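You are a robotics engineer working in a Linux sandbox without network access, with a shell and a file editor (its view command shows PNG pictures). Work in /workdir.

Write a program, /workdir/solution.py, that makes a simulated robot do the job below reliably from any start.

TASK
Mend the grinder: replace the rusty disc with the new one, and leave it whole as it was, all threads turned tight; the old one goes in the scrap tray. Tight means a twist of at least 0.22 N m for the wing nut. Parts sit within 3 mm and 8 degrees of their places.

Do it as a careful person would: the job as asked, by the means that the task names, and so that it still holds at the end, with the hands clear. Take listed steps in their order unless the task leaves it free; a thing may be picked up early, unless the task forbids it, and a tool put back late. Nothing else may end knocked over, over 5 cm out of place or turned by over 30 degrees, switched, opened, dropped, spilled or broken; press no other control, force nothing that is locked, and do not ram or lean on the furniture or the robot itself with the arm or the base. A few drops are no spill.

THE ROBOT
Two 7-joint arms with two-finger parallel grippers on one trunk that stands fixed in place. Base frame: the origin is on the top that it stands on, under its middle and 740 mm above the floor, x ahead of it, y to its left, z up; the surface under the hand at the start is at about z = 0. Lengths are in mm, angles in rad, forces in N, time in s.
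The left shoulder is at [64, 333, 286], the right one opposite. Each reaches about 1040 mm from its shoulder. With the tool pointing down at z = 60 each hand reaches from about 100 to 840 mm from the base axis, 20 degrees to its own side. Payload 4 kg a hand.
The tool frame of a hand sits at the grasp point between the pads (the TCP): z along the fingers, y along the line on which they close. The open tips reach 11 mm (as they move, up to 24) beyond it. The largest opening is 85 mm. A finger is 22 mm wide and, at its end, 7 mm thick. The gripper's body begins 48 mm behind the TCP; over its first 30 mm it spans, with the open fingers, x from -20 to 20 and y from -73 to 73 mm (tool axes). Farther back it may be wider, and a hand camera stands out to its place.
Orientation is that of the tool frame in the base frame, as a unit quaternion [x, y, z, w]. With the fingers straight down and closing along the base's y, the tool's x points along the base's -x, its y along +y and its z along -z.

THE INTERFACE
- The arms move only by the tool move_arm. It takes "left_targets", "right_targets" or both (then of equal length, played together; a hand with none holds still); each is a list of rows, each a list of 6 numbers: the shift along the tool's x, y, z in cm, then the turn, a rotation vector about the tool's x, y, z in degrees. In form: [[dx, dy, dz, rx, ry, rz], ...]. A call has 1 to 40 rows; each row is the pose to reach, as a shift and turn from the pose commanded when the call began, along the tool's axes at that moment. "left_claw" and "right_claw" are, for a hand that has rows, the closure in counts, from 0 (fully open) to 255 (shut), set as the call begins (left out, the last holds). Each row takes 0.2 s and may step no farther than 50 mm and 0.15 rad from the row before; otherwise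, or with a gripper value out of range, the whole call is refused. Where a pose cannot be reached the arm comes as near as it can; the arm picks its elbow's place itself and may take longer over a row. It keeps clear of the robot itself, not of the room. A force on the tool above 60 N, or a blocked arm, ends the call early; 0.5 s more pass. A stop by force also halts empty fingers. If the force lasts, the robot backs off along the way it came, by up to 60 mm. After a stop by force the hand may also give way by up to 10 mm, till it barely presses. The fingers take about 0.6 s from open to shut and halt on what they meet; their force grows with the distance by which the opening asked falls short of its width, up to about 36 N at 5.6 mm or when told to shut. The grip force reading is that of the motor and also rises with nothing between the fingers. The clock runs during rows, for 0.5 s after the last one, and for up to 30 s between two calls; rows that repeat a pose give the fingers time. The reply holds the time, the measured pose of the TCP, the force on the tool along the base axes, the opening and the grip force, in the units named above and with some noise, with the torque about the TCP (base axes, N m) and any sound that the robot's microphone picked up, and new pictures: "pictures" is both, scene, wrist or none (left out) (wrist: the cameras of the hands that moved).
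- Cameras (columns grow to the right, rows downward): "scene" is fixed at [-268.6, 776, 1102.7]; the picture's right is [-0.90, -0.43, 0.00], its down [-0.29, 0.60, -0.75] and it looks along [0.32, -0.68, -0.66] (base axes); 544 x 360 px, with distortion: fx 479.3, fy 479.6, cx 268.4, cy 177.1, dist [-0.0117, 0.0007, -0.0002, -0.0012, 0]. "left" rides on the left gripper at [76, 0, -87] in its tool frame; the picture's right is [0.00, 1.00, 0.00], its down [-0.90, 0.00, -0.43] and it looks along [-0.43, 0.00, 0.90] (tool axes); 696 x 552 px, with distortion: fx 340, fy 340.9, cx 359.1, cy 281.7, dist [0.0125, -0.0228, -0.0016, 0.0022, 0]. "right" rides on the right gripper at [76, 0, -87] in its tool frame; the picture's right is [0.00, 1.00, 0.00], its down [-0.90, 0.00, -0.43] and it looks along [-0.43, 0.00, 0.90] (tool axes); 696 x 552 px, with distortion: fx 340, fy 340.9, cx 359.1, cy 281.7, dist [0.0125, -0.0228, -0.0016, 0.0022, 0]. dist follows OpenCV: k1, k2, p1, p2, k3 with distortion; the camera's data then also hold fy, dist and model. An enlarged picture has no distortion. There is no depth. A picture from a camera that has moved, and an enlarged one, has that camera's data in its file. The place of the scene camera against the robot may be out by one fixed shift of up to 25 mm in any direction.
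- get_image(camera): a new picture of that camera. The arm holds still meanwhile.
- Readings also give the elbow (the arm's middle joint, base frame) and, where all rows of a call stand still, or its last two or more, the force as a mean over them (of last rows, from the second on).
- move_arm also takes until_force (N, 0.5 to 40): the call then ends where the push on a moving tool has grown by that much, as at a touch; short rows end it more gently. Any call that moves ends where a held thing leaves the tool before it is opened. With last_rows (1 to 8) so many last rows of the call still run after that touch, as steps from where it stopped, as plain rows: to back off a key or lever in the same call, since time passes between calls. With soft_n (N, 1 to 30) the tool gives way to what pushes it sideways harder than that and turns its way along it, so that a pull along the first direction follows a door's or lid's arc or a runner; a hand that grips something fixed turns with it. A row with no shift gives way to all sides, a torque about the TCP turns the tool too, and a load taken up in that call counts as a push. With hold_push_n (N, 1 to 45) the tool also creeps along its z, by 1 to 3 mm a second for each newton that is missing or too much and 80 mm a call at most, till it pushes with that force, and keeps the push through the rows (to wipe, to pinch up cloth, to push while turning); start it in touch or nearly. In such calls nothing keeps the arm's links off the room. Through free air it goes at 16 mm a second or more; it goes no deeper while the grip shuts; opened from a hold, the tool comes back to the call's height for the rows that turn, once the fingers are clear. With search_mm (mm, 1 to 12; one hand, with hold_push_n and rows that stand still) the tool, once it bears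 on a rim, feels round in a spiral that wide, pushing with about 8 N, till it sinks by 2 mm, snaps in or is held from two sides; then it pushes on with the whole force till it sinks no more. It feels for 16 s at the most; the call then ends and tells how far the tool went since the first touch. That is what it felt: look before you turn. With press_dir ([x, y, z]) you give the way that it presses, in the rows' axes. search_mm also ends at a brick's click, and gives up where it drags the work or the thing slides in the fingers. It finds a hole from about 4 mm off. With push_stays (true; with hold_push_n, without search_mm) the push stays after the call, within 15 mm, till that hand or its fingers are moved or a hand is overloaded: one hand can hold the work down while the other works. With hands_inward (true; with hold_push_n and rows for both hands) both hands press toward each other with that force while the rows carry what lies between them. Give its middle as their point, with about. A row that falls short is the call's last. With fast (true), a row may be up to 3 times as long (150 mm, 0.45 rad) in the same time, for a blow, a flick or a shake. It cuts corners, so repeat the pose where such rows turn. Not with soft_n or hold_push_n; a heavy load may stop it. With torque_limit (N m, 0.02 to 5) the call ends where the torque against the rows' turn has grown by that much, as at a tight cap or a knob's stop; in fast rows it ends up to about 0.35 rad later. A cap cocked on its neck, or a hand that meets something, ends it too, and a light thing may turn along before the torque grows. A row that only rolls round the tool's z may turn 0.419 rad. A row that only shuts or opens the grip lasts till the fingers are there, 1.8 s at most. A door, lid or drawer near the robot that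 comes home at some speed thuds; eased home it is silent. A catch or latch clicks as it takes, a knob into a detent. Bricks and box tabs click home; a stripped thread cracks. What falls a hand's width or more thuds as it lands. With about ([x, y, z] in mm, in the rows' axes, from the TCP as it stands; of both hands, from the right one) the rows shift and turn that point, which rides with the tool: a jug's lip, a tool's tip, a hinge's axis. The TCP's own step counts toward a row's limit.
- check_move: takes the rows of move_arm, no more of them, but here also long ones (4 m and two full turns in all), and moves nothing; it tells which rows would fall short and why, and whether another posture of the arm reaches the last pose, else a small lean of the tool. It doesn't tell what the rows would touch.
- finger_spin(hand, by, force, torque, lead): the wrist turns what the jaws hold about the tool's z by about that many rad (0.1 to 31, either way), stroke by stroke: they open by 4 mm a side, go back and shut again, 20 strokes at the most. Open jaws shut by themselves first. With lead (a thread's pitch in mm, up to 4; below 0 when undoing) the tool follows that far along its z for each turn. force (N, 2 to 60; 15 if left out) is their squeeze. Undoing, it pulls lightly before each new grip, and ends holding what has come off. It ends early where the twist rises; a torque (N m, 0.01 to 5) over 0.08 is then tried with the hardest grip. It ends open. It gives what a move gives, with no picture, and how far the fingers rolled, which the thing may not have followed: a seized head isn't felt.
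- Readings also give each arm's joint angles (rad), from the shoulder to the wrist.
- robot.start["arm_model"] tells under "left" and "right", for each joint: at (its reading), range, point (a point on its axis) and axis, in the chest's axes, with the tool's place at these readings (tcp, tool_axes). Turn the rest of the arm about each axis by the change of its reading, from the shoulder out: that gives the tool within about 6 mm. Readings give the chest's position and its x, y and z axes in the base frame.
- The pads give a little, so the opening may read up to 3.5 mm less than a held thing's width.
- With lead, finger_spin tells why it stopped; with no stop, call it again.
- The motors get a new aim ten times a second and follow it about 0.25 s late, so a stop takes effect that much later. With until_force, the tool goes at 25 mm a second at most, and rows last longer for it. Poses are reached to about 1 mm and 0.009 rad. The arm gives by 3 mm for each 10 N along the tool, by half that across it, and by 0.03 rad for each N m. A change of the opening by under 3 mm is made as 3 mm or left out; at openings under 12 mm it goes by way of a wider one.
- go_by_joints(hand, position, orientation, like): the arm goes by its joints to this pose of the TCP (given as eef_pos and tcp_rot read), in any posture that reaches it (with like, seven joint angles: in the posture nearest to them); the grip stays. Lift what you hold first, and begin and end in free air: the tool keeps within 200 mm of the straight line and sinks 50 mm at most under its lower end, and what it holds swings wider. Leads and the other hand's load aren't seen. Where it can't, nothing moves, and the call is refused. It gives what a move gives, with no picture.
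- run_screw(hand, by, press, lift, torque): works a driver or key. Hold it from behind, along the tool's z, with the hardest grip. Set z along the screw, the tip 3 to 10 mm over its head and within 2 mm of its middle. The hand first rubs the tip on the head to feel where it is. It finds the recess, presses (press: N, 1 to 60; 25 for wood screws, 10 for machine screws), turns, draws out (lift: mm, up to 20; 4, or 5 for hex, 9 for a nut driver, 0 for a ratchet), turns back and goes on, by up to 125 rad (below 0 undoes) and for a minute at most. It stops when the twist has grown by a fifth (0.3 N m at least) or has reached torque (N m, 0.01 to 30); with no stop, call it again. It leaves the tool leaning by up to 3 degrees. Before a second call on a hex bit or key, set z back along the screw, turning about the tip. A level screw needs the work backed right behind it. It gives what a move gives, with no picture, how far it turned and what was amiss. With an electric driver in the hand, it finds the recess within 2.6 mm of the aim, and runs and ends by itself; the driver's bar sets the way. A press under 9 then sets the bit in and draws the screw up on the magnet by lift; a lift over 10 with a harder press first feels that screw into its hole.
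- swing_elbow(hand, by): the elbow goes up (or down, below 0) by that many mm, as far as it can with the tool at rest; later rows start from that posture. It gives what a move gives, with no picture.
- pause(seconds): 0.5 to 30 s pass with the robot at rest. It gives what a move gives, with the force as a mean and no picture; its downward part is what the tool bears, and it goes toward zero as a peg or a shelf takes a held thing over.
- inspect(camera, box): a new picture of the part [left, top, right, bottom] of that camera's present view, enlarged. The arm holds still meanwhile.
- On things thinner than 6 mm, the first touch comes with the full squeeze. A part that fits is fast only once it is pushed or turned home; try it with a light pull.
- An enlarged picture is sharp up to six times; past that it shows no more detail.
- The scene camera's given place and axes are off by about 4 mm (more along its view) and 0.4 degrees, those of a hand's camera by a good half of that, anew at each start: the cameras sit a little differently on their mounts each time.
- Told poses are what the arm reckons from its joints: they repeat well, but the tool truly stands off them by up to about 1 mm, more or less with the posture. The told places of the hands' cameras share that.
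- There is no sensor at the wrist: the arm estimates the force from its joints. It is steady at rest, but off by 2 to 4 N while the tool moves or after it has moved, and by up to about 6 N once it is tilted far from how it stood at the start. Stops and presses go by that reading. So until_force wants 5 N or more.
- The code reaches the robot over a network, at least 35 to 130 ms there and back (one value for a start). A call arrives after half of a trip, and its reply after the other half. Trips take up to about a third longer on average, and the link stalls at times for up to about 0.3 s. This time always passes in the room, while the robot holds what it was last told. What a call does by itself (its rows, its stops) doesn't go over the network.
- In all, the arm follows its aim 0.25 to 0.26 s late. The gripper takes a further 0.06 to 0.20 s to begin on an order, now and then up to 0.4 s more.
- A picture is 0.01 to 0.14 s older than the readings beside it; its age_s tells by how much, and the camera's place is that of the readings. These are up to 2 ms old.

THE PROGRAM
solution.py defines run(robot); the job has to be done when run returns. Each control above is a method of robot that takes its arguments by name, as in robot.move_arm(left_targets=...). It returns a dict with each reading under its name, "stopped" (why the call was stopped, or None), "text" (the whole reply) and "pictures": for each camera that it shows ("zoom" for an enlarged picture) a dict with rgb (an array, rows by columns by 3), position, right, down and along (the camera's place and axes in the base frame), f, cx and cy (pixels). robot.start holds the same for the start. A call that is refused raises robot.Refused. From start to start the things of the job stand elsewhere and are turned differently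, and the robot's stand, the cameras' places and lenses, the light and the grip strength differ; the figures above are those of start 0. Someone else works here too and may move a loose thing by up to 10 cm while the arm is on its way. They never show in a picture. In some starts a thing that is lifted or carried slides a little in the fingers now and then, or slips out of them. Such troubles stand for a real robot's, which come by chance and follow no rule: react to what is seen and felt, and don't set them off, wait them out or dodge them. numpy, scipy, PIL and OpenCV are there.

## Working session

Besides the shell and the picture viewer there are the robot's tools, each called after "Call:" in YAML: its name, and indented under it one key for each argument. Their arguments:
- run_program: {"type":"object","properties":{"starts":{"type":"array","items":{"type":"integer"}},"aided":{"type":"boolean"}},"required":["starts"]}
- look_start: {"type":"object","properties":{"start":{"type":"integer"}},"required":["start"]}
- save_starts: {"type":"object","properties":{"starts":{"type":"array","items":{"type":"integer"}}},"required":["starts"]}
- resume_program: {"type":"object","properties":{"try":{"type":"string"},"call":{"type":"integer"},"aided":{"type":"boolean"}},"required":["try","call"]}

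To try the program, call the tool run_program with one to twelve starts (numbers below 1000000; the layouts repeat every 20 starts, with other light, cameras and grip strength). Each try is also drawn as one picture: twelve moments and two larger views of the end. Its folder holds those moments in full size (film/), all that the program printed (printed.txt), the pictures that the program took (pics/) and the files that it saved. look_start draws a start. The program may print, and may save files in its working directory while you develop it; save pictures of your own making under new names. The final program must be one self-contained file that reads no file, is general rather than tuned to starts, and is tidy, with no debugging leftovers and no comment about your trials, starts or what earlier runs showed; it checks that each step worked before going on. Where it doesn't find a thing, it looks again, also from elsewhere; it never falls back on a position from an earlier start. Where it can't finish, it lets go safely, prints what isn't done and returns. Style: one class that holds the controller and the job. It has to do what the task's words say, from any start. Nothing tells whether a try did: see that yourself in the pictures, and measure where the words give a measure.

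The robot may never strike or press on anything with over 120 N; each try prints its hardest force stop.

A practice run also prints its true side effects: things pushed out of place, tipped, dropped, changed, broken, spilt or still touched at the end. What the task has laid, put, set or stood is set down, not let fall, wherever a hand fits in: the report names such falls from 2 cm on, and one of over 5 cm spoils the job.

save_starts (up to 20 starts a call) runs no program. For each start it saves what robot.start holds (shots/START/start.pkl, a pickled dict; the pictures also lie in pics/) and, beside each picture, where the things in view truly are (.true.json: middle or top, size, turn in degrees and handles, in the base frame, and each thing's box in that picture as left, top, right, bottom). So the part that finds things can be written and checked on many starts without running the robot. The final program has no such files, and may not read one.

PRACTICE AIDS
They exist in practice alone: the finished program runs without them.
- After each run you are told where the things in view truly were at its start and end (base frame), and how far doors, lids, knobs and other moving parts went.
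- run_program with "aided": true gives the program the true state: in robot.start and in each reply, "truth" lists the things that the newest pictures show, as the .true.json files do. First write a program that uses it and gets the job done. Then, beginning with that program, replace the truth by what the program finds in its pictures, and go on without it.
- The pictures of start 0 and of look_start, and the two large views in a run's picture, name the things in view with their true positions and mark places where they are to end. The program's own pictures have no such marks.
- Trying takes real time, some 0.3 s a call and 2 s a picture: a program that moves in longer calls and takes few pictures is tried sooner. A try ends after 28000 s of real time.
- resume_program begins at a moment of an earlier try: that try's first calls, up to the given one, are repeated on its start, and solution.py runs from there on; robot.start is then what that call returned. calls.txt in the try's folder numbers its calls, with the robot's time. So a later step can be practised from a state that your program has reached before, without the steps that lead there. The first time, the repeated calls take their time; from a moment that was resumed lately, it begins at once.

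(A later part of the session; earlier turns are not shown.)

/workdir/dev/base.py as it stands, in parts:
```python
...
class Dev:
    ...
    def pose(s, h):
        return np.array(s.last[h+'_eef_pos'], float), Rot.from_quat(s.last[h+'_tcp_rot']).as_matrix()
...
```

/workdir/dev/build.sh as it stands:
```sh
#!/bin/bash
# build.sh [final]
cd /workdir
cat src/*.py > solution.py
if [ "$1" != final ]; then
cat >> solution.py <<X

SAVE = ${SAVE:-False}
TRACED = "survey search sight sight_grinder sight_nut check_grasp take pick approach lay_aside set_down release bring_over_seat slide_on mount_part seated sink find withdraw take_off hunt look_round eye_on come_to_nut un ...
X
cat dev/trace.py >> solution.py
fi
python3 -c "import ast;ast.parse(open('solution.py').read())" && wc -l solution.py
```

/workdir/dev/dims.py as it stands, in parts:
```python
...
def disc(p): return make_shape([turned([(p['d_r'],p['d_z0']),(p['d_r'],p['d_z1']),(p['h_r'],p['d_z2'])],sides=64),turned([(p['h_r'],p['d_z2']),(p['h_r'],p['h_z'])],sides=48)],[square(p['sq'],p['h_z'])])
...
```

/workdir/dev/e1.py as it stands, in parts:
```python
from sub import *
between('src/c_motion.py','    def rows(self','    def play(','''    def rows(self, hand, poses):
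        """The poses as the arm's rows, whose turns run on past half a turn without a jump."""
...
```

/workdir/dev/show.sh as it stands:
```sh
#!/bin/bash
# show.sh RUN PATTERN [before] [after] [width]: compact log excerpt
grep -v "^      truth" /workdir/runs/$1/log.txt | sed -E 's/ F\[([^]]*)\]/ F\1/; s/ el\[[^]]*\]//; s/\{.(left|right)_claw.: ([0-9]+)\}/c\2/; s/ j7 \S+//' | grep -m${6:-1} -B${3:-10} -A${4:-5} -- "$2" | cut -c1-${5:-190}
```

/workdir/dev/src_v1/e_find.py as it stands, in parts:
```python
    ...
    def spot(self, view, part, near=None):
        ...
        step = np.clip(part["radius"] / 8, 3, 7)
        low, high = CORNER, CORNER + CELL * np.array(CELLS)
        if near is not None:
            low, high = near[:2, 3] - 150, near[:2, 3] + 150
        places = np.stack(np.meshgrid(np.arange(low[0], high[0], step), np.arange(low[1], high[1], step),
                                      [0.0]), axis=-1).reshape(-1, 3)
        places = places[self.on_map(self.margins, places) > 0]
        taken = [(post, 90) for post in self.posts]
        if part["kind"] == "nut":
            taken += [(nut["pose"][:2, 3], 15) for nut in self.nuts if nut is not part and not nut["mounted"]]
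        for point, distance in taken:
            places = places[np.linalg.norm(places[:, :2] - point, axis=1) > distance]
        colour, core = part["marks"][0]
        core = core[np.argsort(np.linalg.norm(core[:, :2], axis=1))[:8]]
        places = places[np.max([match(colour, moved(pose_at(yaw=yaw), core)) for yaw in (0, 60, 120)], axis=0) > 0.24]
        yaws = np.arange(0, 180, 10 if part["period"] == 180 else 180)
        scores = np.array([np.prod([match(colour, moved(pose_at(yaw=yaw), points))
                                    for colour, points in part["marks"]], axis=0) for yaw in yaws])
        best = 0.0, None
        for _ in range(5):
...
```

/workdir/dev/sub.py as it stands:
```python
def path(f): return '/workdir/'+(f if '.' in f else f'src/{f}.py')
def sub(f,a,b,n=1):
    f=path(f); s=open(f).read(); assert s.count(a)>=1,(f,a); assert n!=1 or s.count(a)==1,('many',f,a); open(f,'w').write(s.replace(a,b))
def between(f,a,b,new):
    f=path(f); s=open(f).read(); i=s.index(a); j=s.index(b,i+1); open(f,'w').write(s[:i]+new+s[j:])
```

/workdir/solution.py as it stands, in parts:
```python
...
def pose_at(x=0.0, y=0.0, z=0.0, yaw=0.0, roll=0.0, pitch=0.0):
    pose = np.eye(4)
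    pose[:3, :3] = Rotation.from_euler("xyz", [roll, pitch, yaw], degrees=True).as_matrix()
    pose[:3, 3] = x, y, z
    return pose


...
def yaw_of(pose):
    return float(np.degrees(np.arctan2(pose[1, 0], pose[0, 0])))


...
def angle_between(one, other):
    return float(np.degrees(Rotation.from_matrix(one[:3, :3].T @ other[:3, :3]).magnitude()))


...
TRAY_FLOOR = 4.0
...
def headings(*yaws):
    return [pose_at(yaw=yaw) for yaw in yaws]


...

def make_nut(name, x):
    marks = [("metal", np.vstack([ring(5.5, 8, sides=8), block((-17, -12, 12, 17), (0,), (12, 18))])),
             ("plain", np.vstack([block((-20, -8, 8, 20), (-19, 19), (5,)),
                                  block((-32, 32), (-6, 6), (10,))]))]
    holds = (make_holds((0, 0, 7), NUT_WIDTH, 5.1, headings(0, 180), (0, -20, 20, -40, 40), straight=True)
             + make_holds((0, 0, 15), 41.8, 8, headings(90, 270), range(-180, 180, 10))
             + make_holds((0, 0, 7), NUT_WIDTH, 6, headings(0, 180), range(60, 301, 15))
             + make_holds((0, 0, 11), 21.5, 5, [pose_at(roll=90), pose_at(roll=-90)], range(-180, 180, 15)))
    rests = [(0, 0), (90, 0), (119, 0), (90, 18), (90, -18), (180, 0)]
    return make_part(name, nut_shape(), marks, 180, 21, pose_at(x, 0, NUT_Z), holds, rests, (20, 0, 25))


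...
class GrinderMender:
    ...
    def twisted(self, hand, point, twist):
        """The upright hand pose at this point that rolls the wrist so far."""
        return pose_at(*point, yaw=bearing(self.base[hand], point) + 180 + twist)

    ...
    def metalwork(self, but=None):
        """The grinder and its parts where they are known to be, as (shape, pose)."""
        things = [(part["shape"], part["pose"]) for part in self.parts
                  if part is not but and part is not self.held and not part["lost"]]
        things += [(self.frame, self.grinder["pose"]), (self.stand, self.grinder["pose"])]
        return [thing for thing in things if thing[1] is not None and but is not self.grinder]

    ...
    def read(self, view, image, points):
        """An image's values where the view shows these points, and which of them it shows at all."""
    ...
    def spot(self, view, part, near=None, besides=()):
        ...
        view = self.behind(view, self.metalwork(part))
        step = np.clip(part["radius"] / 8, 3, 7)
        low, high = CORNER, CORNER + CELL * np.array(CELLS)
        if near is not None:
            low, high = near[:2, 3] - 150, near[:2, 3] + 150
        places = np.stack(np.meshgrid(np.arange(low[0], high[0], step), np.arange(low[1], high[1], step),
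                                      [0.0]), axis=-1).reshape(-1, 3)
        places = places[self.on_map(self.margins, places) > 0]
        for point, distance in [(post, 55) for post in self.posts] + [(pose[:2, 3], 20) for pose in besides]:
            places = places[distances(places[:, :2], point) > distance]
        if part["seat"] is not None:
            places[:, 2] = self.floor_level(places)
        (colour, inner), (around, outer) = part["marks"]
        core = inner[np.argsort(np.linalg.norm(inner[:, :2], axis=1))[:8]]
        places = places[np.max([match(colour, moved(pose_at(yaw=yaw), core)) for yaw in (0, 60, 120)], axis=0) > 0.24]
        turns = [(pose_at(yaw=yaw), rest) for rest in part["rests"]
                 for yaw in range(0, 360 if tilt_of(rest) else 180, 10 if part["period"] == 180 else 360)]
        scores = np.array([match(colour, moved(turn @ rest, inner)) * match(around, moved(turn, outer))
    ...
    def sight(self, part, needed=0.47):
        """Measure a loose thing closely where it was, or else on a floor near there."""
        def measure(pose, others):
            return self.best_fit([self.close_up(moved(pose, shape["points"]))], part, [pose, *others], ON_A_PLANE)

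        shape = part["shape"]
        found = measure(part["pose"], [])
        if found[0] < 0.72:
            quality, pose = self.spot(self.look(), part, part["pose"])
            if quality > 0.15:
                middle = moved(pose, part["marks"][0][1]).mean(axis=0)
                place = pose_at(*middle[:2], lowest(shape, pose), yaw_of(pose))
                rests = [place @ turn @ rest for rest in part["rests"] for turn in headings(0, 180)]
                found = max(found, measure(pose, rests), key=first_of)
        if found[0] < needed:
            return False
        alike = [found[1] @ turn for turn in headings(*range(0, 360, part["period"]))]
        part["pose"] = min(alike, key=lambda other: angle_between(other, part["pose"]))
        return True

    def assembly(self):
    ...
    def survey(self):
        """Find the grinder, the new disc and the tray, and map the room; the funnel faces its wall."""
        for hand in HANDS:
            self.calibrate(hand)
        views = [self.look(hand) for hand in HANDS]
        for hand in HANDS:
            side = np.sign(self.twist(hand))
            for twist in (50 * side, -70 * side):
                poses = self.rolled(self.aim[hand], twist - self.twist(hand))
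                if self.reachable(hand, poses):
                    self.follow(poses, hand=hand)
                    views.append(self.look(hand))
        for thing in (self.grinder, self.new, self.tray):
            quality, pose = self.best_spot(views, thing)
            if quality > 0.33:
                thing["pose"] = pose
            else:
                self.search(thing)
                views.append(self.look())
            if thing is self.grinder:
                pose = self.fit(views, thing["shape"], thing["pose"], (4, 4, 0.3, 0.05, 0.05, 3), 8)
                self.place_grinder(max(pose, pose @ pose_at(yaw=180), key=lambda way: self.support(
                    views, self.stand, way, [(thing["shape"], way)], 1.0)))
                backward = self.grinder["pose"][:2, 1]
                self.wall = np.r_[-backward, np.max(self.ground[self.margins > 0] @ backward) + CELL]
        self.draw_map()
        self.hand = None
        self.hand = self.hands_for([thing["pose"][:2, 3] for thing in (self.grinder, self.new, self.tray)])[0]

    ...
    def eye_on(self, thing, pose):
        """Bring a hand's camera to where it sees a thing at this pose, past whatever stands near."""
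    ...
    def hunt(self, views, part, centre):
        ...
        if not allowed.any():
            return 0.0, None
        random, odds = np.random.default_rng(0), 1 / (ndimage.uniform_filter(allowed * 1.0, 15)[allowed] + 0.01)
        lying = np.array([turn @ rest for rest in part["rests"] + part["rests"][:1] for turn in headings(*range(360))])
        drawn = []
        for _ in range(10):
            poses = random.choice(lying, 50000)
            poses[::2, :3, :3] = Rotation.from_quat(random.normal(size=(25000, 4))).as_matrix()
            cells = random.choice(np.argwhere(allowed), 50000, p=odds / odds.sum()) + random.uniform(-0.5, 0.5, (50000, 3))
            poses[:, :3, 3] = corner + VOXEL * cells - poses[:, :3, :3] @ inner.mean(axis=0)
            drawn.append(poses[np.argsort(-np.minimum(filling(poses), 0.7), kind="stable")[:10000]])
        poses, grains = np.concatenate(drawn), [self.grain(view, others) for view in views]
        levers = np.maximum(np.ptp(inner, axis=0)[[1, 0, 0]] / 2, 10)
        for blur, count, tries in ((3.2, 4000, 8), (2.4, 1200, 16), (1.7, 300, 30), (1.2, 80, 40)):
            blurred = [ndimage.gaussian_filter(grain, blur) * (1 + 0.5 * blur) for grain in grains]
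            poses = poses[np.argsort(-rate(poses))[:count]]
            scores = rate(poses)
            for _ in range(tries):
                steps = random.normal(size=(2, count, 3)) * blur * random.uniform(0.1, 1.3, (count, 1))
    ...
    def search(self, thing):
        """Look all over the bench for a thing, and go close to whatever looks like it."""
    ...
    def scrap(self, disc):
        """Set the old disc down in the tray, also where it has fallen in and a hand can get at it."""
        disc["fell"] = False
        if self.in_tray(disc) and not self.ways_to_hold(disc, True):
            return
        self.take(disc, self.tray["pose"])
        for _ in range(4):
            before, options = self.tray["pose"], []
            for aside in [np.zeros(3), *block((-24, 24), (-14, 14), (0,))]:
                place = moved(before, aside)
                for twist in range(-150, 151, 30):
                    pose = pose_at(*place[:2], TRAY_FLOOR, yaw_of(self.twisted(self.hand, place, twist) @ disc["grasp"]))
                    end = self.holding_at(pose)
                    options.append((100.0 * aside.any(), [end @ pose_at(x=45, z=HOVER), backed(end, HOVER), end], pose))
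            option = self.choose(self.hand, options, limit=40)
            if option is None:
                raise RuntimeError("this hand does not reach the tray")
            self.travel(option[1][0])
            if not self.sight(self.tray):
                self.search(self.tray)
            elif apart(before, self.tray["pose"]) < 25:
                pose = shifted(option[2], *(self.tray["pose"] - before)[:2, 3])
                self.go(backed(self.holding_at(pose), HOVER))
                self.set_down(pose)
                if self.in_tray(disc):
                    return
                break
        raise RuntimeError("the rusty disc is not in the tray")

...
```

```bash
cd /workdir && python - <<'EOF'
exec(open('dev/sub.py').read())
sub('e_find','''        for point, distance in [(post, 55) for post in self.posts] + [(pose[:2, 3], 20) for pose in besides]:
''','''        if part["kind"] == "nut":
            besides = [*besides, *(pose for _, pose in self.metalwork(part) if pose[2, 3] < 30)]
        for point, distance in [(post, 55) for post in self.posts] + [(pose[:2, 3], 20) for pose in besides]:
''')
EOF
dev/build.sh && python -c "import ast;ast.parse(open('solution.py').read())" && cat dev/chk.sh dev/forces.py
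```

```text
2230 solution.py
#!/bin/bash
# chk.sh RUN from to regex : story with shortened check texts
/workdir/dev/story.sh $1 $2 $3 "$4" 400 | sed -E 's/(right|left) hand would fall short: //; s/_targets//; s/row [0-9, ]+\(/(/; s/ \(1 is at the shoulder\)//; s/; it does with.*/ LEAN/; s/no clear posture reaches the last pose from here/NOPOST/; s/another posture of the arm reaches the last pose/OTHER/; s/hardest press of base, trunk or arm so far: [0-9]+ N//; s/ F[-0-9., ]+ o/ o/; s/; the commanded pose is now.*//' | cut -c1-${5:-150}
import re,sys,glob,numpy as np
for d in sorted(glob.glob(f'/workdir/runs/{sys.argv[1]}*')):
    phase='';out={}
    for l in open(d+'/log.txt'):
        m=re.match(r'(unscrew|fasten|pick|set_down|slide_on|lay_aside|search|bring_over_seat|tighten|sweep) ',l)
        if m: phase=m.group(1)
        m=re.search(r' F\[([^]]*)\]',l)
        if m and phase:
            f=np.array(eval(m.group(1))); out.setdefault(phase,[]).append((np.hypot(*f[:2]),abs(f[2])))
    print(d[-12:],' '.join(f"{k}:{np.max(v,axis=0)[0]:.0f}/{np.max(v,axis=0)[1]:.0f}" for k,v in out.items()))
```

Call:
run_program:
  starts: [210,211,212,213,214,215,216,217,218,219,204,205]
  aided: true

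```text
start 210: the program ran to its end; ended at 941 s after 445 calls; force stops 0; side effects: none; picture: runs/035_start210/film.png
truly, at the start (base frame, mm): new disc middle [536.0, -207.0, 14.0], turned 148.0 degrees; pressure bridge middle [361.0, -134.0, 153.0], turned -45.0 degrees; wing nut middle [310.0, -83.0, 152.0], turned -45.0 degrees; wing nut middle [412.0, -185.0, 152.0], turned -45.0 degrees; rusty disc middle [361.0, -134.0, 114.0], turned -45.0 degrees; scrap tray top [194.0, 39.0, 4.0], turned -18.0 degrees; leaflet middle [738.0, -102.0, 133.0], turned -41.0 degrees
truly, at the end (base frame, mm): new disc middle [361.0, -134.0, 114.0], turned -136.0 degrees; pressure bridge middle [361.0, -135.0, 153.0], turned 135.0 degrees; wing nut middle [310.0, -83.0, 152.0], turned 105.0 degrees; wing nut middle [412.0, -185.0, 152.0], turned 84.0 degrees; rusty disc middle [195.0, 40.0, 18.0], turned -20.0 degrees; scrap tray top [194.0, 39.0, 4.0], turned -18.0 degrees; scrap tray middle [194.0, 39.0, 20.0], turned -18.0 degrees
Trouble: the bridge slipped out of the fingers.
The grinder is mended.
t 941.3 calls 445 real 1141

start 211: the program ran to its end; ended at 1010 s after 510 calls; force stops 0; side effects: none; picture: runs/035_start211/film.png
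truly, at the start (base frame, mm): new disc middle [529.0, -207.0, 14.0], turned 141.0 degrees; pressure bridge middle [361.0, -134.0, 153.0], turned -45.0 degrees; wing nut middle [310.0, -83.0, 152.0], turned -45.0 degrees; wing nut middle [412.0, -185.0, 152.0], turned -45.0 degrees; rusty disc middle [361.0, -134.0, 114.0], turned -45.0 degrees; scrap tray top [127.0, -123.0, 4.0], turned -26.0 degrees
truly, at the end (base frame, mm): new disc middle [360.0, -134.0, 114.0], turned 136.0 degrees; pressure bridge middle [361.0, -135.0, 153.0], turned -45.0 degrees; wing nut middle [310.0, -83.0, 152.0], turned 97.0 degrees; wing nut middle [412.0, -185.0, 152.0], turned 85.0 degrees; rusty disc middle [127.0, -121.0, 18.0], turned -82.0 degrees; scrap tray top [127.0, -123.0, 4.0], turned -26.0 degrees; scrap tray middle [127.0, -123.0, 20.0], turned -26.0 degrees; noodle bowl middle [177.0, 488.0, 43.0], turned -45.0 degrees
Trouble: the bridge slipped out of the fingers.
The grinder is mended.
t 1010.0 calls 510 real 1211

start 212: the program ran to its end; ended at 892 s after 430 calls; force stops 0; side effects: none; picture: runs/035_start212/film.png
truly, at the start (base frame, mm): new disc middle [458.0, -331.0, 14.0], turned -43.0 degrees; pressure bridge middle [361.0, -134.0, 153.0], turned -45.0 degrees; wing nut middle [310.0, -83.0, 152.0], turned -45.0 degrees; wing nut middle [412.0, -185.0, 152.0], turned -45.0 degrees; rusty disc middle [361.0, -134.0, 114.0], turned -45.0 degrees; scrap tray top [264.0, 89.0, 4.0], turned -55.0 degrees; scrap tray middle [264.0, 89.0, 20.0], turned -55.0 degrees
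truly, at the end (base frame, mm): new disc middle [361.0, -134.0, 114.0], turned 45.0 degrees; pressure bridge middle [360.0, -134.0, 153.0], turned -45.0 degrees; wing nut middle [310.0, -83.0, 152.0], turned 85.0 degrees; wing nut middle [412.0, -185.0, 152.0], turned 65.0 degrees; rusty disc middle [264.0, 88.0, 18.0], turned -26.0 degrees; scrap tray top [264.0, 89.0, 4.0], turned -55.0 degrees; scrap tray middle [264.0, 89.0, 20.0], turned -55.0 degrees; noodle bowl middle [177.0, 488.0, 43.0], turned -45.0 degrees
The grinder is mended.
t 892.0 calls 430 real 1050

start 213: the program ran to its end; ended at 914 s after 443 calls; force stops 0; side effects: none; picture: runs/035_start213/film.png
truly, at the start (base frame, mm): new disc middle [359.0, -342.0, 14.0], turned 96.0 degrees; pressure bridge middle [361.0, -134.0, 153.0], turned -45.0 degrees; wing nut middle [310.0, -83.0, 152.0], turned -45.0 degrees; wing nut middle [412.0, -185.0, 152.0], turned -45.0 degrees; rusty disc middle [361.0, -134.0, 114.0], turned -45.0 degrees; scrap tray top [259.0, 115.0, 4.0], turned -51.0 degrees
truly, at the end (base frame, mm): new disc middle [360.0, -134.0, 114.0], turned 135.0 degrees; pressure bridge middle [360.0, -134.0, 153.0], turned 135.0 degrees; wing nut middle [310.0, -83.0, 152.0], turned -72.0 degrees; wing nut middle [412.0, -185.0, 152.0], turned 74.0 degrees; rusty disc middle [258.0, 115.0, 18.0], turned -24.0 degrees; scrap tray top [259.0, 115.0, 4.0], turned -51.0 degrees; scrap tray middle [259.0, 115.0, 20.0], turned -51.0 degrees; noodle bowl middle [177.0, 488.0, 43.0], turned -45.0 degrees
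Trouble: the bridge is not where it should be.
The grinder is mended.
t 914.2 calls 443 real 1083

start 214: the program ran to its end; ended at 1000 s after 490 calls; force stops 0; side effects: none; picture: runs/035_start214/film.png
truly, at the start (base frame, mm): new disc middle [241.0, 119.0, 14.0], turned -53.0 degrees; pressure bridge middle [310.0, 300.0, 153.0], turned -90.0 degrees; wing nut middle [310.0, 372.0, 152.0], turned -90.0 degrees; wing nut middle [310.0, 228.0, 152.0], turned -90.0 degrees; rusty disc middle [310.0, 300.0, 114.0], turned -90.0 degrees; scrap tray top [266.0, 528.0, 4.0], turned -89.0 degrees; leaflet middle [547.0, -92.0, 133.0], turned -76.0 degrees; scrap tray middle [266.0, 528.0, 20.0], turned -89.0 degrees
truly, at the end (base frame, mm): new disc middle [309.0, 300.0, 114.0], turned 0.0 degrees; pressure bridge middle [310.0, 301.0, 153.0], turned 90.0 degrees; wing nut middle [310.0, 372.0, 152.0], turned -115.0 degrees; wing nut middle [310.0, 228.0, 152.0], turned 32.0 degrees; rusty disc middle [264.0, 527.0, 18.0], turned -14.0 degrees; scrap tray top [266.0, 528.0, 4.0], turned -89.0 degrees; scrap tray middle [266.0, 528.0, 20.0], turned -89.0 degrees
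Trouble: the bridge slipped out of the fingers.
Trouble: the bridge slipped out of the fingers.
The grinder is mended.
t 1000.4 calls 490 real 1203

start 215: the program ran to its end; ended at 978 s after 460 calls; force stops 0; side effects: none; picture: runs/035_start215/film.png
truly, at the start (base frame, mm): new disc middle [389.0, -201.0, 14.0], turned 115.0 degrees; pressure bridge middle [290.0, -64.0, 153.0], turned -45.0 degrees; wing nut middle [239.0, -13.0, 152.0], turned -45.0 degrees; wing nut middle [341.0, -115.0, 152.0], turned -45.0 degrees; rusty disc middle [290.0, -64.0, 114.0], turned -45.0 degrees; scrap tray top [118.0, 140.0, 4.0], turned -53.0 degrees; leaflet middle [660.0, -77.0, 133.0], turned -62.0 degrees
truly, at the end (base frame, mm): new disc middle [290.0, -63.0, 114.0], turned 136.0 degrees; pressure bridge middle [290.0, -63.0, 153.0], turned 135.0 degrees; wing nut middle [239.0, -13.0, 152.0], turned -73.0 degrees; wing nut middle [341.0, -115.0, 152.0], turned 100.0 degrees; rusty disc middle [117.0, 139.0, 18.0], turned -7.0 degrees; scrap tray top [118.0, 140.0, 4.0], turned -53.0 degrees; scrap tray middle [118.0, 140.0, 20.0], turned -53.0 degrees
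Trouble: the bridge slipped out of the fingers.
The grinder is mended.
t 978.0 calls 460 real 1174

start 216: the program ran to its end; ended at 939 s after 432 calls; force stops 0; side effects: none; picture: runs/035_start216/film.png
truly, at the start (base frame, mm): new disc middle [106.0, -157.0, 14.0], turned -12.0 degrees; pressure bridge middle [260.0, -50.0, 153.0], turned -90.0 degrees; wing nut middle [260.0, 22.0, 152.0], turned -90.0 degrees; wing nut middle [260.0, -122.0, 152.0], turned -90.0 degrees; rusty disc middle [260.0, -50.0, 114.0], turned -90.0 degrees; scrap tray top [129.0, 164.0, 4.0], turned -75.0 degrees; leaflet middle [475.0, -442.0, 133.0], turned -99.0 degrees
truly, at the end (base frame, mm): new disc middle [260.0, -50.0, 114.0], turned -1.0 degrees; pressure bridge middle [260.0, -50.0, 153.0], turned -90.0 degrees; wing nut middle [260.0, 22.0, 152.0], turned -69.0 degrees; wing nut middle [260.0, -122.0, 152.0], turned -12.0 degrees; rusty disc middle [129.0, 164.0, 18.0], turned -127.0 degrees; scrap tray top [129.0, 164.0, 4.0], turned -75.0 degrees; scrap tray middle [129.0, 164.0, 20.0], turned -75.0 degrees
The grinder is mended.
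t 938.7 calls 432 real 1075

start 217: the program ran to its end; ended at 942 s after 443 calls; force stops 0; side effects: none; picture: runs/035_start217/film.png
truly, at the start (base frame, mm): new disc middle [483.0, -327.0, 14.0], turned 170.0 degrees; pressure bridge middle [361.0, -134.0, 153.0], turned -45.0 degrees; wing nut middle [310.0, -83.0, 152.0], turned -45.0 degrees; wing nut middle [412.0, -185.0, 152.0], turned -45.0 degrees; rusty disc middle [361.0, -134.0, 114.0], turned -45.0 degrees; scrap tray top [254.0, 86.0, 4.0], turned -48.0 degrees
truly, at the end (base frame, mm): new disc middle [361.0, -135.0, 114.0], turned -134.0 degrees; pressure bridge middle [361.0, -135.0, 153.0], turned -45.0 degrees; wing nut middle [310.0, -83.0, 152.0], turned 103.0 degrees; wing nut middle [412.0, -185.0, 152.0], turned 88.0 degrees; rusty disc middle [254.0, 86.0, 18.0], turned 6.0 degrees; scrap tray top [254.0, 86.0, 4.0], turned -48.0 degrees; scrap tray middle [254.0, 86.0, 20.0], turned -48.0 degrees; noodle bowl middle [177.0, 488.0, 43.0], turned -45.0 degrees
Trouble: the second wing nut slipped out of the fingers.
The grinder is mended.
t 942.2 calls 443 real 1108

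start 218: the program ran to its end; ended at 900 s after 431 calls; force stops 0; side effects: none; picture: runs/035_start218/film.png
truly, at the start (base frame, mm): new disc middle [195.0, 101.0, 14.0], turned 117.0 degrees; pressure bridge middle [360.0, 250.0, 153.0], turned -90.0 degrees; wing nut middle [360.0, 322.0, 152.0], turned -90.0 degrees; wing nut middle [360.0, 178.0, 152.0], turned -90.0 degrees; rusty disc middle [360.0, 250.0, 114.0], turned -90.0 degrees; scrap tray top [298.0, 466.0, 4.0], turned -53.0 degrees; leaflet middle [617.0, -51.0, 133.0], turned -84.0 degrees; scrap tray middle [298.0, 466.0, 20.0], turned -53.0 degrees
truly, at the end (base frame, mm): new disc middle [360.0, 250.0, 114.0], turned 179.0 degrees; pressure bridge middle [360.0, 249.0, 153.0], turned -90.0 degrees; wing nut middle [360.0, 322.0, 152.0], turned 42.0 degrees; wing nut middle [360.0, 178.0, 152.0], turned 29.0 degrees; rusty disc middle [297.0, 466.0, 18.0], turned -30.0 degrees; scrap tray top [298.0, 466.0, 4.0], turned -53.0 degrees; scrap tray middle [298.0, 466.0, 20.0], turned -53.0 degrees
The grinder is mended.
t 899.9 calls 431 real 1115

start 219: the program ran to its end; ended at 974 s after 475 calls; force stops 0; side effects: none; picture: runs/035_start219/film.png
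truly, at the start (base frame, mm): new disc middle [403.0, -212.0, 14.0], turned 163.0 degrees; pressure bridge middle [290.0, -64.0, 153.0], turned -45.0 degrees; wing nut middle [239.0, -13.0, 152.0], turned -45.0 degrees; wing nut middle [341.0, -115.0, 152.0], turned -45.0 degrees; rusty disc middle [290.0, -64.0, 114.0], turned -45.0 degrees; scrap tray top [182.0, 95.0, 4.0], turned -127.0 degrees; leaflet middle [605.0, -61.0, 133.0], turned -40.0 degrees
truly, at the end (base frame, mm): new disc middle [290.0, -64.0, 114.0], turned -135.0 degrees; pressure bridge middle [290.0, -63.0, 153.0], turned 135.0 degrees; wing nut middle [239.0, -13.0, 152.0], turned -70.0 degrees; wing nut middle [341.0, -115.0, 152.0], turned 87.0 degrees; rusty disc middle [183.0, 95.0, 18.0], turned -17.0 degrees; scrap tray top [182.0, 95.0, 4.0], turned -127.0 degrees; scrap tray middle [182.0, 95.0, 20.0], turned -127.0 degrees; leaflet middle [605.0, -61.0, 133.0], turned -40.0 degrees
Trouble: the bridge is not where it should be.
The grinder is mended.
t 973.8 calls 475 real 1147

start 204: the program ran to its end; ended at 913 s after 441 calls; force stops 0; side effects: none; picture: runs/035_start204/film.png
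truly, at the start (base frame, mm): new disc middle [334.0, -234.0, 14.0], turned -76.0 degrees; pressure bridge middle [290.0, -64.0, 153.0], turned -45.0 degrees; wing nut middle [239.0, -13.0, 152.0], turned -45.0 degrees; wing nut middle [341.0, -115.0, 152.0], turned -45.0 degrees; rusty disc middle [290.0, -64.0, 114.0], turned -45.0 degrees; scrap tray top [143.0, 133.0, 4.0], turned -33.0 degrees
truly, at the end (base frame, mm): new disc middle [290.0, -64.0, 114.0], turned -45.0 degrees; pressure bridge middle [289.0, -63.0, 153.0], turned -45.0 degrees; wing nut middle [239.0, -13.0, 152.0], turned 110.0 degrees; wing nut middle [341.0, -115.0, 152.0], turned 106.0 degrees; rusty disc middle [142.0, 132.0, 18.0], turned -10.0 degrees; scrap tray top [143.0, 133.0, 4.0], turned -33.0 degrees; scrap tray middle [143.0, 133.0, 20.0], turned -33.0 degrees
The grinder is mended.
t 912.9 calls 441 real 1103

start 205: the program ran to its end; ended at 945 s after 442 calls; force stops 0; side effects: none; picture: runs/035_start205/film.png
truly, at the start (base frame, mm): new disc middle [352.0, -439.0, 14.0], turned -156.0 degrees; pressure bridge middle [360.0, -250.0, 153.0], turned -90.0 degrees; wing nut middle [360.0, -178.0, 152.0], turned -90.0 degrees; wing nut middle [360.0, -322.0, 152.0], turned -90.0 degrees; rusty disc middle [360.0, -250.0, 114.0], turned -90.0 degrees; scrap tray top [218.0, -100.0, 4.0], turned -117.0 degrees; leaflet middle [638.0, -580.0, 133.0], turned -95.0 degrees; scrubbing brush middle [710.0, 54.0, 42.0], turned -84.0 degrees; scrap tray middle [218.0, -100.0, 20.0], turned -117.0 degrees
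truly, at the end (base frame, mm): new disc middle [360.0, -250.0, 114.0], turned -179.0 degrees; pressure bridge middle [360.0, -249.0, 153.0], turned -90.0 degrees; wing nut middle [360.0, -178.0, 152.0], turned -102.0 degrees; wing nut middle [360.0, -322.0, 152.0], turned -128.0 degrees; rusty disc middle [218.0, -101.0, 18.0], turned -64.0 degrees; scrap tray top [218.0, -100.0, 4.0], turned -117.0 degrees; scrap tray middle [218.0, -100.0, 20.0], turned -117.0 degrees
Trouble: the new disc is not where it should be.
The grinder is mended.
t 944.9 calls 442 real 1099
```

```bash
cd /workdir; python dev/forces.py 035; for s in 210 211 214 215; do echo "== $s"; dev/show.sh 035_start$s "^!!" 7 0 170; done
```

```text
035_start204 unscrew:6/10 lay_aside:4/6 set_down:2/5 pick:3/6 bring_over_seat:2/7 slide_on:4/9 tighten:3/3
035_start205 unscrew:8/9 lay_aside:2/2 set_down:3/4 pick:4/6 search:3/2 bring_over_seat:3/7 slide_on:7/8 tighten:3/3
035_start210 unscrew:6/9 lay_aside:3/6 set_down:3/5 pick:4/7 search:3/2 bring_over_seat:4/6 slide_on:6/8 tighten:4/2
035_start211 unscrew:6/8 lay_aside:2/2 set_down:2/8 pick:2/5 bring_over_seat:2/5 slide_on:5/8 search:1/1 tighten:2/2
035_start212 unscrew:8/9 lay_aside:3/4 set_down:3/5 pick:4/6 bring_over_seat:3/5 slide_on:7/9 tighten:4/3
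035_start213 unscrew:6/6 lay_aside:1/3 set_down:2/3 pick:2/4 bring_over_seat:2/4 slide_on:6/6 search:2/3 tighten:2/3
035_start214 unscrew:5/8 lay_aside:1/3 set_down:2/3 pick:2/5 bring_over_seat:2/4 slide_on:6/7 search:2/2 tighten:2/2
035_start215 unscrew:6/9 lay_aside:2/3 set_down:2/4 pick:2/6 bring_over_seat:2/6 slide_on:5/8 search:1/0 tighten:2/1
035_start216 unscrew:9/11 lay_aside:3/5 set_down:3/5 pick:4/8 bring_over_seat:3/5 slide_on:6/9 tighten:4/3
035_start217 unscrew:8/8 lay_aside:3/2 set_down:3/4 search:4/2 pick:4/5 bring_over_seat:4/5 slide_on:8/7 tighten:4/2
035_start218 unscrew:6/12 lay_aside:2/5 set_down:3/7 pick:3/8 bring_over_seat:2/8 slide_on:7/10 tighten:3/4
035_start219 unscrew:5/9 lay_aside:3/4 set_down:2/3 pick:4/7 bring_over_seat:3/7 slide_on:3/8 search:2/2 tighten:4/2
== 210
   #190 t430.6 r 12  (441.0 80.4 134.8 | r-0.1 p-0.1 y-43.1) F0.7, -2.5, -5.5 Tz0.15 o7.6 j3 -0.3  
   #192 t431.8 r 1  (440.6 80.1 134.0 | r-0.1 p-0.1 y-43.1) F0.5, -2.5, -5.4 Tz0.14 o7.6 j3 -0.3  
set_down t431.8 #192 (440.0 80.0 0.0 | r0.0 p0.0 y-42.6)
check_grasp t431.8 #192
      #193 support 0.93 at (0.1 -0.0 -49.6 | r-0.0 p0.2 y0.2)
      held at True (440.7 79.9 84.4 | r-0.1 p0.0 y-42.9) grasp (0.1 -0.0 -49.6 | r-0.0 p0.2 y0.2)
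   #194 t435.2 r 24 {'until_force': 14} (440.8 80.2 92.5 | r-0.1 p-0.1 y-43.1) F0.5, -0.8, -0.5 Tz0.1 o0.0 j3 -0.3  stopped in row 14 (right hand): the held thing left th
!! set_down: the bridge slipped out of the fingers
== 211
check_grasp t572.9 #309  
      #310 support 0.93 at (-0.2 -0.0 -49.9 | r0.3 p-0.2 y179.8)
      held at True (320.3 99.1 -0.8 | r0.1 p0.2 y13.9) grasp (-0.2 -0.0 -49.9 | r0.3 p-0.2 y179.8)
draw_aside t572.9 #310
   #311 t576.7 r 15 {'until_force': 22} (320.6 99.4 78.7 | r0.2 p-0.4 y-165.9) F-0.4, -0.2, -4.7 Tz0.06 o7.5 j3 -0.1  
bring_over_seat t576.7 #311  
   #313 t578.3 r 13  (327.7 18.3 217.5 | r0.1 p0.0 y175.1) F-0.4, 1.1, -0.2 Tz-0.11 o0.0 j3 -0.0  stopped in row 6 (right hand): the held thing left the tool; the command
!! bring_over_seat: the bridge slipped out of the fingers
== 214
check_grasp t509.7 #260  
      #261 support 0.93 at (0.3 -0.0 -49.6 | r0.1 p-0.1 y-0.1)
      held at True (561.9 538.2 -0.6 | r0.3 p-0.1 y-67.3) grasp (0.3 -0.0 -49.6 | r0.1 p-0.1 y-0.1)
draw_aside t509.7 #261
   #262 t513.5 l 15 {'until_force': 22} (561.8 538.3 78.7 | r0.2 p-0.0 y-67.2) F-0.2, -0.7, -3.7 Tz-0.18 o7.5 j3 0.3  
bring_over_seat t513.5 #262  
   #264 t514.7 l 13  (516.0 488.4 83.2 | r0.1 p0.1 y-71.7) F-0.5, -1.1, 1.5 Tz0.01 o0.0 j3 0.3  stopped in row 3 (left hand): the held thing left the tool; the commanded 
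!! bring_over_seat: the bridge slipped out of the fingers
== 215
   #273 t533.6 r 1  (300.1 -420.0 49.1 | r0.2 p-0.0 y114.5) F-0.6, -0.9, -0.9 Tz-0.09 o55.2 j3 0.1  
   #274 t535.0 r 1 c255 (300.2 -420.0 49.0 | r0.1 p0.1 y114.4) F-0.2, -1.0, -0.7 Tz-0.06 o7.5 j3 0.1  
check_grasp t535.0 #274  
      #275 support 0.93 at (0.0 -0.1 -49.8 | r0.2 p-0.0 y179.9)
      held at True (300.2 -420.0 -0.8 | r0.1 p-0.1 y-65.7) grasp (0.0 -0.1 -49.8 | r0.2 p-0.0 y179.9)
draw_aside t535.0 #275
   #276 t538.8 r 15 {'until_force': 22} (300.6 -419.9 79.8 | r0.1 p0.1 y114.5) F0.0, -1.8, -0.8 Tz-0.4 o0.0 j3 0.2  
!! pick: the bridge slipped out of the fingers
```

```bash
cd /workdir && for s in 213 219; do echo "== $s"; dev/show.sh 035_start$s "^!!" 10 22 170; grep "truth" runs/035_start$s/log.txt | grep -o "pressure bridge [^;]*" | uniq | cut -c17-60 | tr '\n' '|'; echo; done
```

```text
== 213
approach t488.1 #246 bridge (360.4 -134.2 130.0 | r0.0 p0.0 y-45.1)
   #249 t492.0 r 14 c90 (560.4 -419.5 134.8 | r0.3 p0.0 y169.8) F-0.1, 0.8, 1.4 Tz0.06 o55.2 j3 0.1  
      hold (558.7 -420.4 49.4 | r0.0 p-0.0 y169.6) 7.7 True
sight t492.0 #249 bridge
      #250 support 0.92 at (558.8 -420.4 -0.7 | r0.1 p0.0 y-10.4)
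   #251 t493.4 r 3  (559.9 -419.4 78.5 | r0.4 p-0.1 y169.8) F0.7, -0.5, 1.3 Tz-0.04 o55.2 j3 0.1  
   #252 t494.2 r 1  (559.4 -419.5 80.3 | r0.3 p0.0 y169.8) F0.5, -0.3, 1.2 Tz-0.06 o55.2 j3 0.1  
   #253 t495.0 r 1  (559.5 -420.5 78.9 | r0.3 p0.0 y169.8) F0.1, 0.1, 1.3 Tz0.05 o55.2 j3 0.1  
   #254 t495.8 r 1  (558.4 -420.8 79.0 | r0.3 p0.0 y169.8) F-0.2, 0.5, 1.3 Tz0.01 o55.2 j3 0.1  
      #255 support 0.20 at (560.3 -417.5 -0.7 | r0.1 p-0.0 y-11.6)
!! pick: the bridge is not where it should be
!! take: the bridge is not where it should be
!! mount_part: the bridge is not where it should be
withdraw t495.8 #255
   #256 t497.0 r 1 c47 (558.4 -420.3 79.2 | r-0.1 p-0.2 y169.8) F-0.7, 0.8, 1.3 Tz0.06 o69.2 j3 0.1  
   #257 t502.4 r 24 {'until_force': 22} (558.3 -420.0 139.5 | r-0.1 p-0.2 y169.8) F-0.3, -0.1, 1.2 Tz0.0 o69.2 j3 0.1  
find t502.4 #257 bridge
search t502.4 #257 bridge
   #259 t507.7 r 23 c0 (559.4 -419.6 380.1 | r-0.3 p-0.0 y50.1) F0.8, 0.3, 2.2 Tz0.1 o85.1 j3 0.5  
   #262 t512.0 r 17 c0 (559.4 -419.5 380.4 | r0.3 p0.0 y170.0) F-0.3, -0.1, 2.7 Tz0.19 o85.1 j3 0.1  
   #265 t516.3 r 17 c0 (559.0 -420.1 379.8 | r0.1 p-0.1 y-69.9) F1.9, 1.2, 1.6 Tz0.1 o85.1 j3 -0.4  
      #266 spot bridge 0.67 (522.6 -385.5 -0.2 | r-0.1 p0.0 y168.4)
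      #266 spot bridge 0.82 (522.8 -385.3 -0.1 | r-0.1 p0.0 y168.5)
      #266 spot bridge 0.78 (521.9 -385.8 -0.0 | r-0.0 p0.0 y168.5)
eye_on t516.3 #266 bridge (522.8 -385.3 -0.1 | r-0.1 p0.0 y168.5)
   #268 t527.4 r 19 c0 (522.3 -385.4 176.8 | r0.1 p-0.0 y-179.5) F-1.2, -0.3, 2.5 Tz0.11 o85.1 j3 0.0  
sight t527.4 #268 bridge 
      #269 support 0.90 at (521.9 -385.9 -0.6 | r0.2 p-0.0 y168.4)
mount_part t527.4 #269 bridge
take t527.4 #269 bridge (360.4 -134.2 130.0 | r0.0 p0.0 y-45.1)
pick t527.4 #269 bridge (360.4 -134.2 130.0 | r0.0 p0.0 y-45.1)
approach t527.4 #269 bridge (360.4 -134.2 130.0 | r0.0 p0.0 y-45.1)
   #272 t529.5 r 5 c90 (521.3 -385.7 134.8 | r0.1 p0.1 y168.6) F0.9, 0.3, 1.9 Tz-0.01 o55.2 j3 0.1  
[361.0, -134.0, 153.0] y-45.0 t0 [130.0, 176|[559.0, -421.0, 23.0] y-10.0 t0 [0.0, 46.0]|[522.0, -386.0, 23.0] y-12.0 t0 [0.0, 46.0]|[380.0, -114.0, 191.0] y135.0 t0 [168.0, 215|[360.0, -134.0, 153.0] y135.0 t0 [130.0, 176|
== 219
pick t507.3 #258 bridge (290.4 -63.6 130.0 | r0.0 p0.0 y-45.0)
approach t507.3 #258 bridge (290.4 -63.6 130.0 | r0.0 p0.0 y-45.0)
   #261 t512.2 r 19 c90 (300.8 -421.9 135.6 | r-0.1 p0.1 y114.5) F1.8, 0.1, -1.1 Tz-0.11 o55.3 j3 0.4  
      hold (301.1 -421.3 49.2 | r-0.1 p0.0 y114.6) 7.7 True
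sight t512.2 #261 bridge
      #262 support 0.91 at (301.2 -421.4 -1.0 | r0.1 p-0.1 y-65.4)
   #263 t513.5 r 3  (300.6 -421.8 79.8 | r0.0 p0.0 y114.6) F2.0, -1.9, 0.7 Tz-0.11 o55.3 j3 0.3  
   #264 t514.2 r 1  (301.6 -421.7 79.6 | r-0.1 p0.1 y114.5) F0.6, 0.1, 0.0 Tz-0.08 o55.3 j3 0.3  
   #265 t515.0 r 1  (301.4 -421.4 78.7 | r-0.1 p0.1 y114.6) F0.1, -1.3, 0.4 Tz-0.11 o55.3 j3 0.3  
      #266 support 0.03 at (301.3 -421.3 -1.1 | r0.1 p-0.1 y-65.0)
!! pick: the bridge is not where it should be
!! take: the bridge is not where it should be
!! mount_part: the bridge is not where it should be
withdraw t515.0 #266
   #267 t516.1 r 1 c47 (301.4 -421.4 78.7 | r-0.1 p0.1 y114.6) F0.2, -1.3, 0.3 Tz-0.11 o69.2 j3 0.3  
   #268 t521.5 r 24 {'until_force': 22} (300.6 -421.0 139.2 | r-0.1 p0.1 y114.6) F0.5, 0.9, -2.0 Tz-0.16 o69.2 j3 0.4  
find t521.5 #268 bridge
search t521.5 #268 bridge
   #270 t525.5 r 17 c0 (299.6 -418.6 379.7 | r-0.3 p0.1 y39.4) F1.1, 0.4, -1.3 Tz0.03 o85.2 j3 0.2  
   #273 t529.7 r 17 c0 (299.8 -418.7 380.0 | r0.1 p0.0 y159.4) F2.0, -0.8, -2.0 Tz0.03 o85.2 j3 0.4  
   #276 t534.0 r 17 c0 (299.8 -418.3 379.5 | r-0.1 p-0.1 y-80.6) F-0.3, 0.4, -1.2 Tz-0.04 o85.2 j3 0.7  
      #277 spot bridge 0.79 (206.7 -425.3 -0.2 | r-0.0 p0.0 y114.9)
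      #277 spot bridge 0.69 (208.0 -424.8 -0.1 | r-0.0 p0.0 y114.7)
      #277 spot bridge 0.64 (206.4 -424.1 -0.4 | r0.1 p-0.0 y114.6)
eye_on t534.0 #277 bridge (206.7 -425.3 -0.2 | r-0.0 p0.0 y114.9)
   #279 t545.2 r 23 c0 (205.8 -425.2 176.7 | r0.1 p0.3 y149.9) F1.1, -0.3, -0.3 Tz-0.05 o85.2 j3 0.4  
sight t545.2 #279 bridge 
      #280 support 0.91 at (206.4 -424.7 -1.3 | r-0.1 p0.1 y114.8)
mount_part t545.2 #280 bridge
take t545.2 #280 bridge (290.4 -63.6 130.0 | r0.0 p0.0 y-45.0)
pick t545.2 #280 bridge (290.4 -63.6 130.0 | r0.0 p0.0 y-45.0)
approach t545.2 #280 bridge (290.4 -63.6 130.0 | r0.0 p0.0 y-45.0)
   #282 t551.6 r 19 c90 (236.0 -410.1 131.1 | r0.2 p-20.0 y-155.3) F1.3, -0.6, 0.3 Tz-0.14 o55.3 j3 0.4  
[290.0, -64.0, 153.0] y-45.0 t0 [130.0, 176.|[301.0, -421.0, 23.0] y-65.0 t0 [0.0, 46.0]|[206.0, -424.0, 23.0] y-65.0 t0 [0.0, 46.0]|[300.0, -420.0, 23.0] y-6.0 t0 [0.0, 46.0]|[311.0, -41.0, 190.0] y135.0 t0 [167.0, 213.|[290.0, -63.0, 153.0] y135.0 t0 [130.0, 176.|
```

```bash
cd /workdir && python - <<'EOF'
exec(open('dev/sub.py').read())
sub('e_find','''        alike = [found[1] @ turn for turn in headings(*range(0, 360, part["period"]))]
        part["pose"] = min(alike, key=lambda other: angle_between(other, part["pose"]))
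        return True
''','''        part["pose"] = least_turned(part, found[1], part["pose"])
        return True
''')
sub('e_find','''            thing["pose"] = pose
            if self.eye_on(thing, pose) and self.sight(thing, needed):
''','''            thing["pose"] = pose if last is None else least_turned(thing, pose, last)
            if self.eye_on(thing, pose) and self.sight(thing, needed):
''')
sub('c_motion','''def make_nut(name, x):
''','''def least_turned(part, pose, before):
    """Of the poses in which a part looks as at this one, that nearest to the one before."""
    return min((pose @ turn for turn in headings(*range(0, 360, part["period"]))),
               key=lambda alike: angle_between(alike, before))


def make_nut(name, x):
''')
EOF
cat dev/build.sh; dev/build.sh final; python - <<'EOF'
import ast,re,collections
s=open('/workdir/solution.py').read(); t=ast.parse(s)
names=[n.name for n in ast.walk(t) if isinstance(n,ast.FunctionDef)]
for n in t.body:
    if isinstance(n,ast.Assign):
        for x in ast.walk(n.targets[0]):
            if isinstance(x,ast.Name): names.append(x.id)
names+=re.findall(r'self\.(\w+)',s)
print('used once:',sorted({n for n in names if len(re.findall(r'\b'+n+r'\b',s))<2}))
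# unused locals/args
for f in ast.walk(t):
    if isinstance(f,ast.FunctionDef):
        st={x.id for x in ast.walk(f) if isinstance(x,ast.Name) and isinstance(x.ctx,ast.Store)}|{a.arg for a in f.args.args}
        ld={x.id for x in ast.walk(f) if isinstance(x,ast.Name) and isinstance(x.ctx,ast.Load)}
        u=st-ld-{'_','self'}
        if u: print(f.name,u)
print('classes',[n.name for n in t.body if isinstance(n,ast.ClassDef)])
print('long',[(i+1,len(l)) for i,l in enumerate(s.split('\n')) if len(l)>120])
print([l for l in s.split('\n') if re.search(r'truth|open\(|pickle|print\(|TODO|debug|trial|\bruns?/|import ',l)])
print([l.strip() for l in s.split('\n') if '#' in l])
EOF
python -m pyflakes solution.py 2>&1 | head
```

```text
#!/bin/bash
# build.sh [final]
cd /workdir
cat src/*.py > solution.py
if [ "$1" != final ]; then
cat >> solution.py <<X

SAVE = ${SAVE:-False}
TRACED = "survey search sight sight_grinder sight_nut check_grasp take pick approach lay_aside set_down release bring_over_seat slide_on mount_part seated sink find withdraw take_off hunt look_round eye_on come_to_nut unscrew start_nut fasten tighten scrap let_go remove_nut remove_bridge sweep draw_aside".split()
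X
cat dev/trace.py >> solution.py
fi
python3 -c "import ast;ast.parse(open('solution.py').read())" && wc -l solution.py
2132 solution.py
used once: ['__init__']
classes ['GrinderMender']
long [(1383, 123), (2022, 121)]
['import contextlib', 'import functools', 'import itertools', 'import cv2', 'import numpy as np', 'from scipy import ndimage', 'from scipy.spatial import ConvexHull', 'from scipy.spatial.transform import Rotation', '            print(f"Trouble: {trouble}.")', '            print(f"Trouble: {trouble}.")', '        print(f"Not done: {\'; \'.join(left)}." if left else "The grinder is mended.")']
['# ---------------------------------------------------------------- geometry', '# ---------------------------------------------------------------- the parts', '# ---------------------------------------------------------------- the robot', '# ------------------------------------------------------------ readings', '# ------------------------------------------------------------ what is in the way', '# ------------------------------------------------------------ moving', '# ------------------------------------------------------------ pictures', '# ------------------------------------------------------------ the map of the bench', '# ------------------------------------------------------------ finding things', '# ------------------------------------------------------------ looking for what is missing', '# ------------------------------------------------------------ taking and setting down', '# ------------------------------------------------------------ fitting', '# ------------------------------------------------------------ the wing nuts', '# ------------------------------------------------------------ the job']
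python3.13: No module named pyflakes
```

```bash
cd /workdir && python - <<'EOF'
exec(open('dev/sub.py').read())
sub('e_find','''            cells = random.choice(np.argwhere(allowed), 50000, p=odds / odds.sum()) + random.uniform(-0.5, 0.5, (50000, 3))
''','''            cells = random.choice(np.argwhere(allowed), 50000, p=odds / odds.sum())
            cells = cells + random.uniform(-0.5, 0.5, cells.shape)
''')
sub('f_job','''                    pose = pose_at(*place[:2], TRAY_FLOOR, yaw_of(self.twisted(self.hand, place, twist) @ disc["grasp"]))
''','''                    yaw = yaw_of(self.twisted(self.hand, place, twist) @ disc["grasp"])
                    pose = pose_at(*place[:2], TRAY_FLOOR, yaw)
''')
EOF
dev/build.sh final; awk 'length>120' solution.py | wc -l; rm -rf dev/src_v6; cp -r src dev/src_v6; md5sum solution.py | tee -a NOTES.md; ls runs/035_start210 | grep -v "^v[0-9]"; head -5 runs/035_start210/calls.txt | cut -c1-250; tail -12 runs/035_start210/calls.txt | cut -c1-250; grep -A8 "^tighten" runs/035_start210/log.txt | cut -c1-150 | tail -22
```

```text
2134 solution.py
0
7763c86cc532d470a64d30e8b6172b47  solution.py
calls.txt
film
film.png
log.txt
map.pkl
pics
printed.txt
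solution.py
1 0.4 s get_image
2 0.6 s get_image
3 0.8 s get_image
4 1.1 s get_image
5 1.4 s check_move
434 916.8 s move_arm
435 921.0 s move_arm
436 926.7 s move_arm
437 927.9 s move_arm
438 929.8 s move_arm
439 930.9 s move_arm
440 931.9 s move_arm
441 933.1 s move_arm
442 934.4 s move_arm
443 934.5 s inspect
444 935.9 s move_arm
445 941.3 s move_arm
tighten t753.1 #365 
   #366 t754.1 r 2  (411.5 -185.0 167.5 | r0.1 p-0.1 y-112.8) F[0.4, -1.8, -0.6] Tz0.62 o16.4 j7 0.63 j3 -0.3  el[208, -314, 679] 
   #367 t755.1 r 2  (411.5 -184.9 167.5 | r0.1 p-0.1 y-119.7) F[-0.7, -1.6, -1.5] Tz0.61 o16.8 j7 0.52 j3 -0.3  el[207, -311, 680] 
   #368 t756.2 r 2  (411.6 -184.9 167.4 | r0.1 p-0.1 y-126.4) F[-0.9, -2.9, -0.1] Tz1.12 o17.2 j7 0.42 j3 -0.3  el[206, -308, 680] 
   #369 t757.2 r 1 {'right_claw': 90} (411.6 -184.9 167.4 | r0.1 p-0.1 y-128.0) F[-1.1, -2.0, -1.1] Tz0.05 o54.8 j7 0.40 j3 -0.3  el[205, -307, 680] 
   #370 t758.6 r 3  (411.7 -185.3 217.7 | r0.1 p-0.1 y-128.0) F[0.6, -3.0, -2.1] Tz-0.07 o54.8 j7 0.43 j3 -0.3  el[176, -315, 690] 
sight_nut t758.6 #370 first wing nut
sight_grinder t758.6 #370 (411.8 -185.6 141.0 | r0.0 p0.0 y-45.6) 
      #371 support 0.73 at (361.5 -134.3 0.1 | r0.0 p0.1 y-45.9)
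--
tighten t929.8 #438 
   #439 t930.9 r 2  (309.9 -82.8 166.8 | r-0.1 p-0.2 y-98.8) F[0.3, -3.3, -1.6] Tz0.48 o16.4 j7 0.44 j3 -0.5  el[184, -281, 685] 
   #440 t931.9 r 2  (309.9 -82.9 166.8 | r-0.1 p-0.2 y-105.5) F[1.1, -3.4, -0.6] Tz0.83 o16.8 j7 0.34 j3 -0.4  el[182, -279, 685] 
   #441 t933.1 r 1 {'right_claw': 90} (310.0 -82.9 166.7 | r-0.2 p-0.3 y-106.7) F[1.0, -2.7, 0.1] Tz-0.05 o55.6 j7 0.32 j3 -0.4  el[182, -278, 685] 
   #442 t934.4 r 3  (310.3 -83.0 217.1 | r-0.1 p-0.2 y-106.7) F[-0.3, -3.1, -0.6] Tz-0.05 o55.6 j7 0.37 j3 -0.4  el[153, -295, 695] 
sight_nut t934.4 #442 second wing nut
sight_grinder t934.4 #442 (310.0 -83.0 141.0 | r0.0 p0.0 y-44.6) 
      #443 support 0.67 at (361.8 -134.0 -0.2 | r0.1 p-0.0 y-44.0)
      truth new disc [361.0, -134.0, 114.0] y-136.0 t0 [100.0, 128.0]; pressure bridge [361.0, -135.0, 153.0] y135.0 t0 [130.0, 176.0]; wing nut [310.
```

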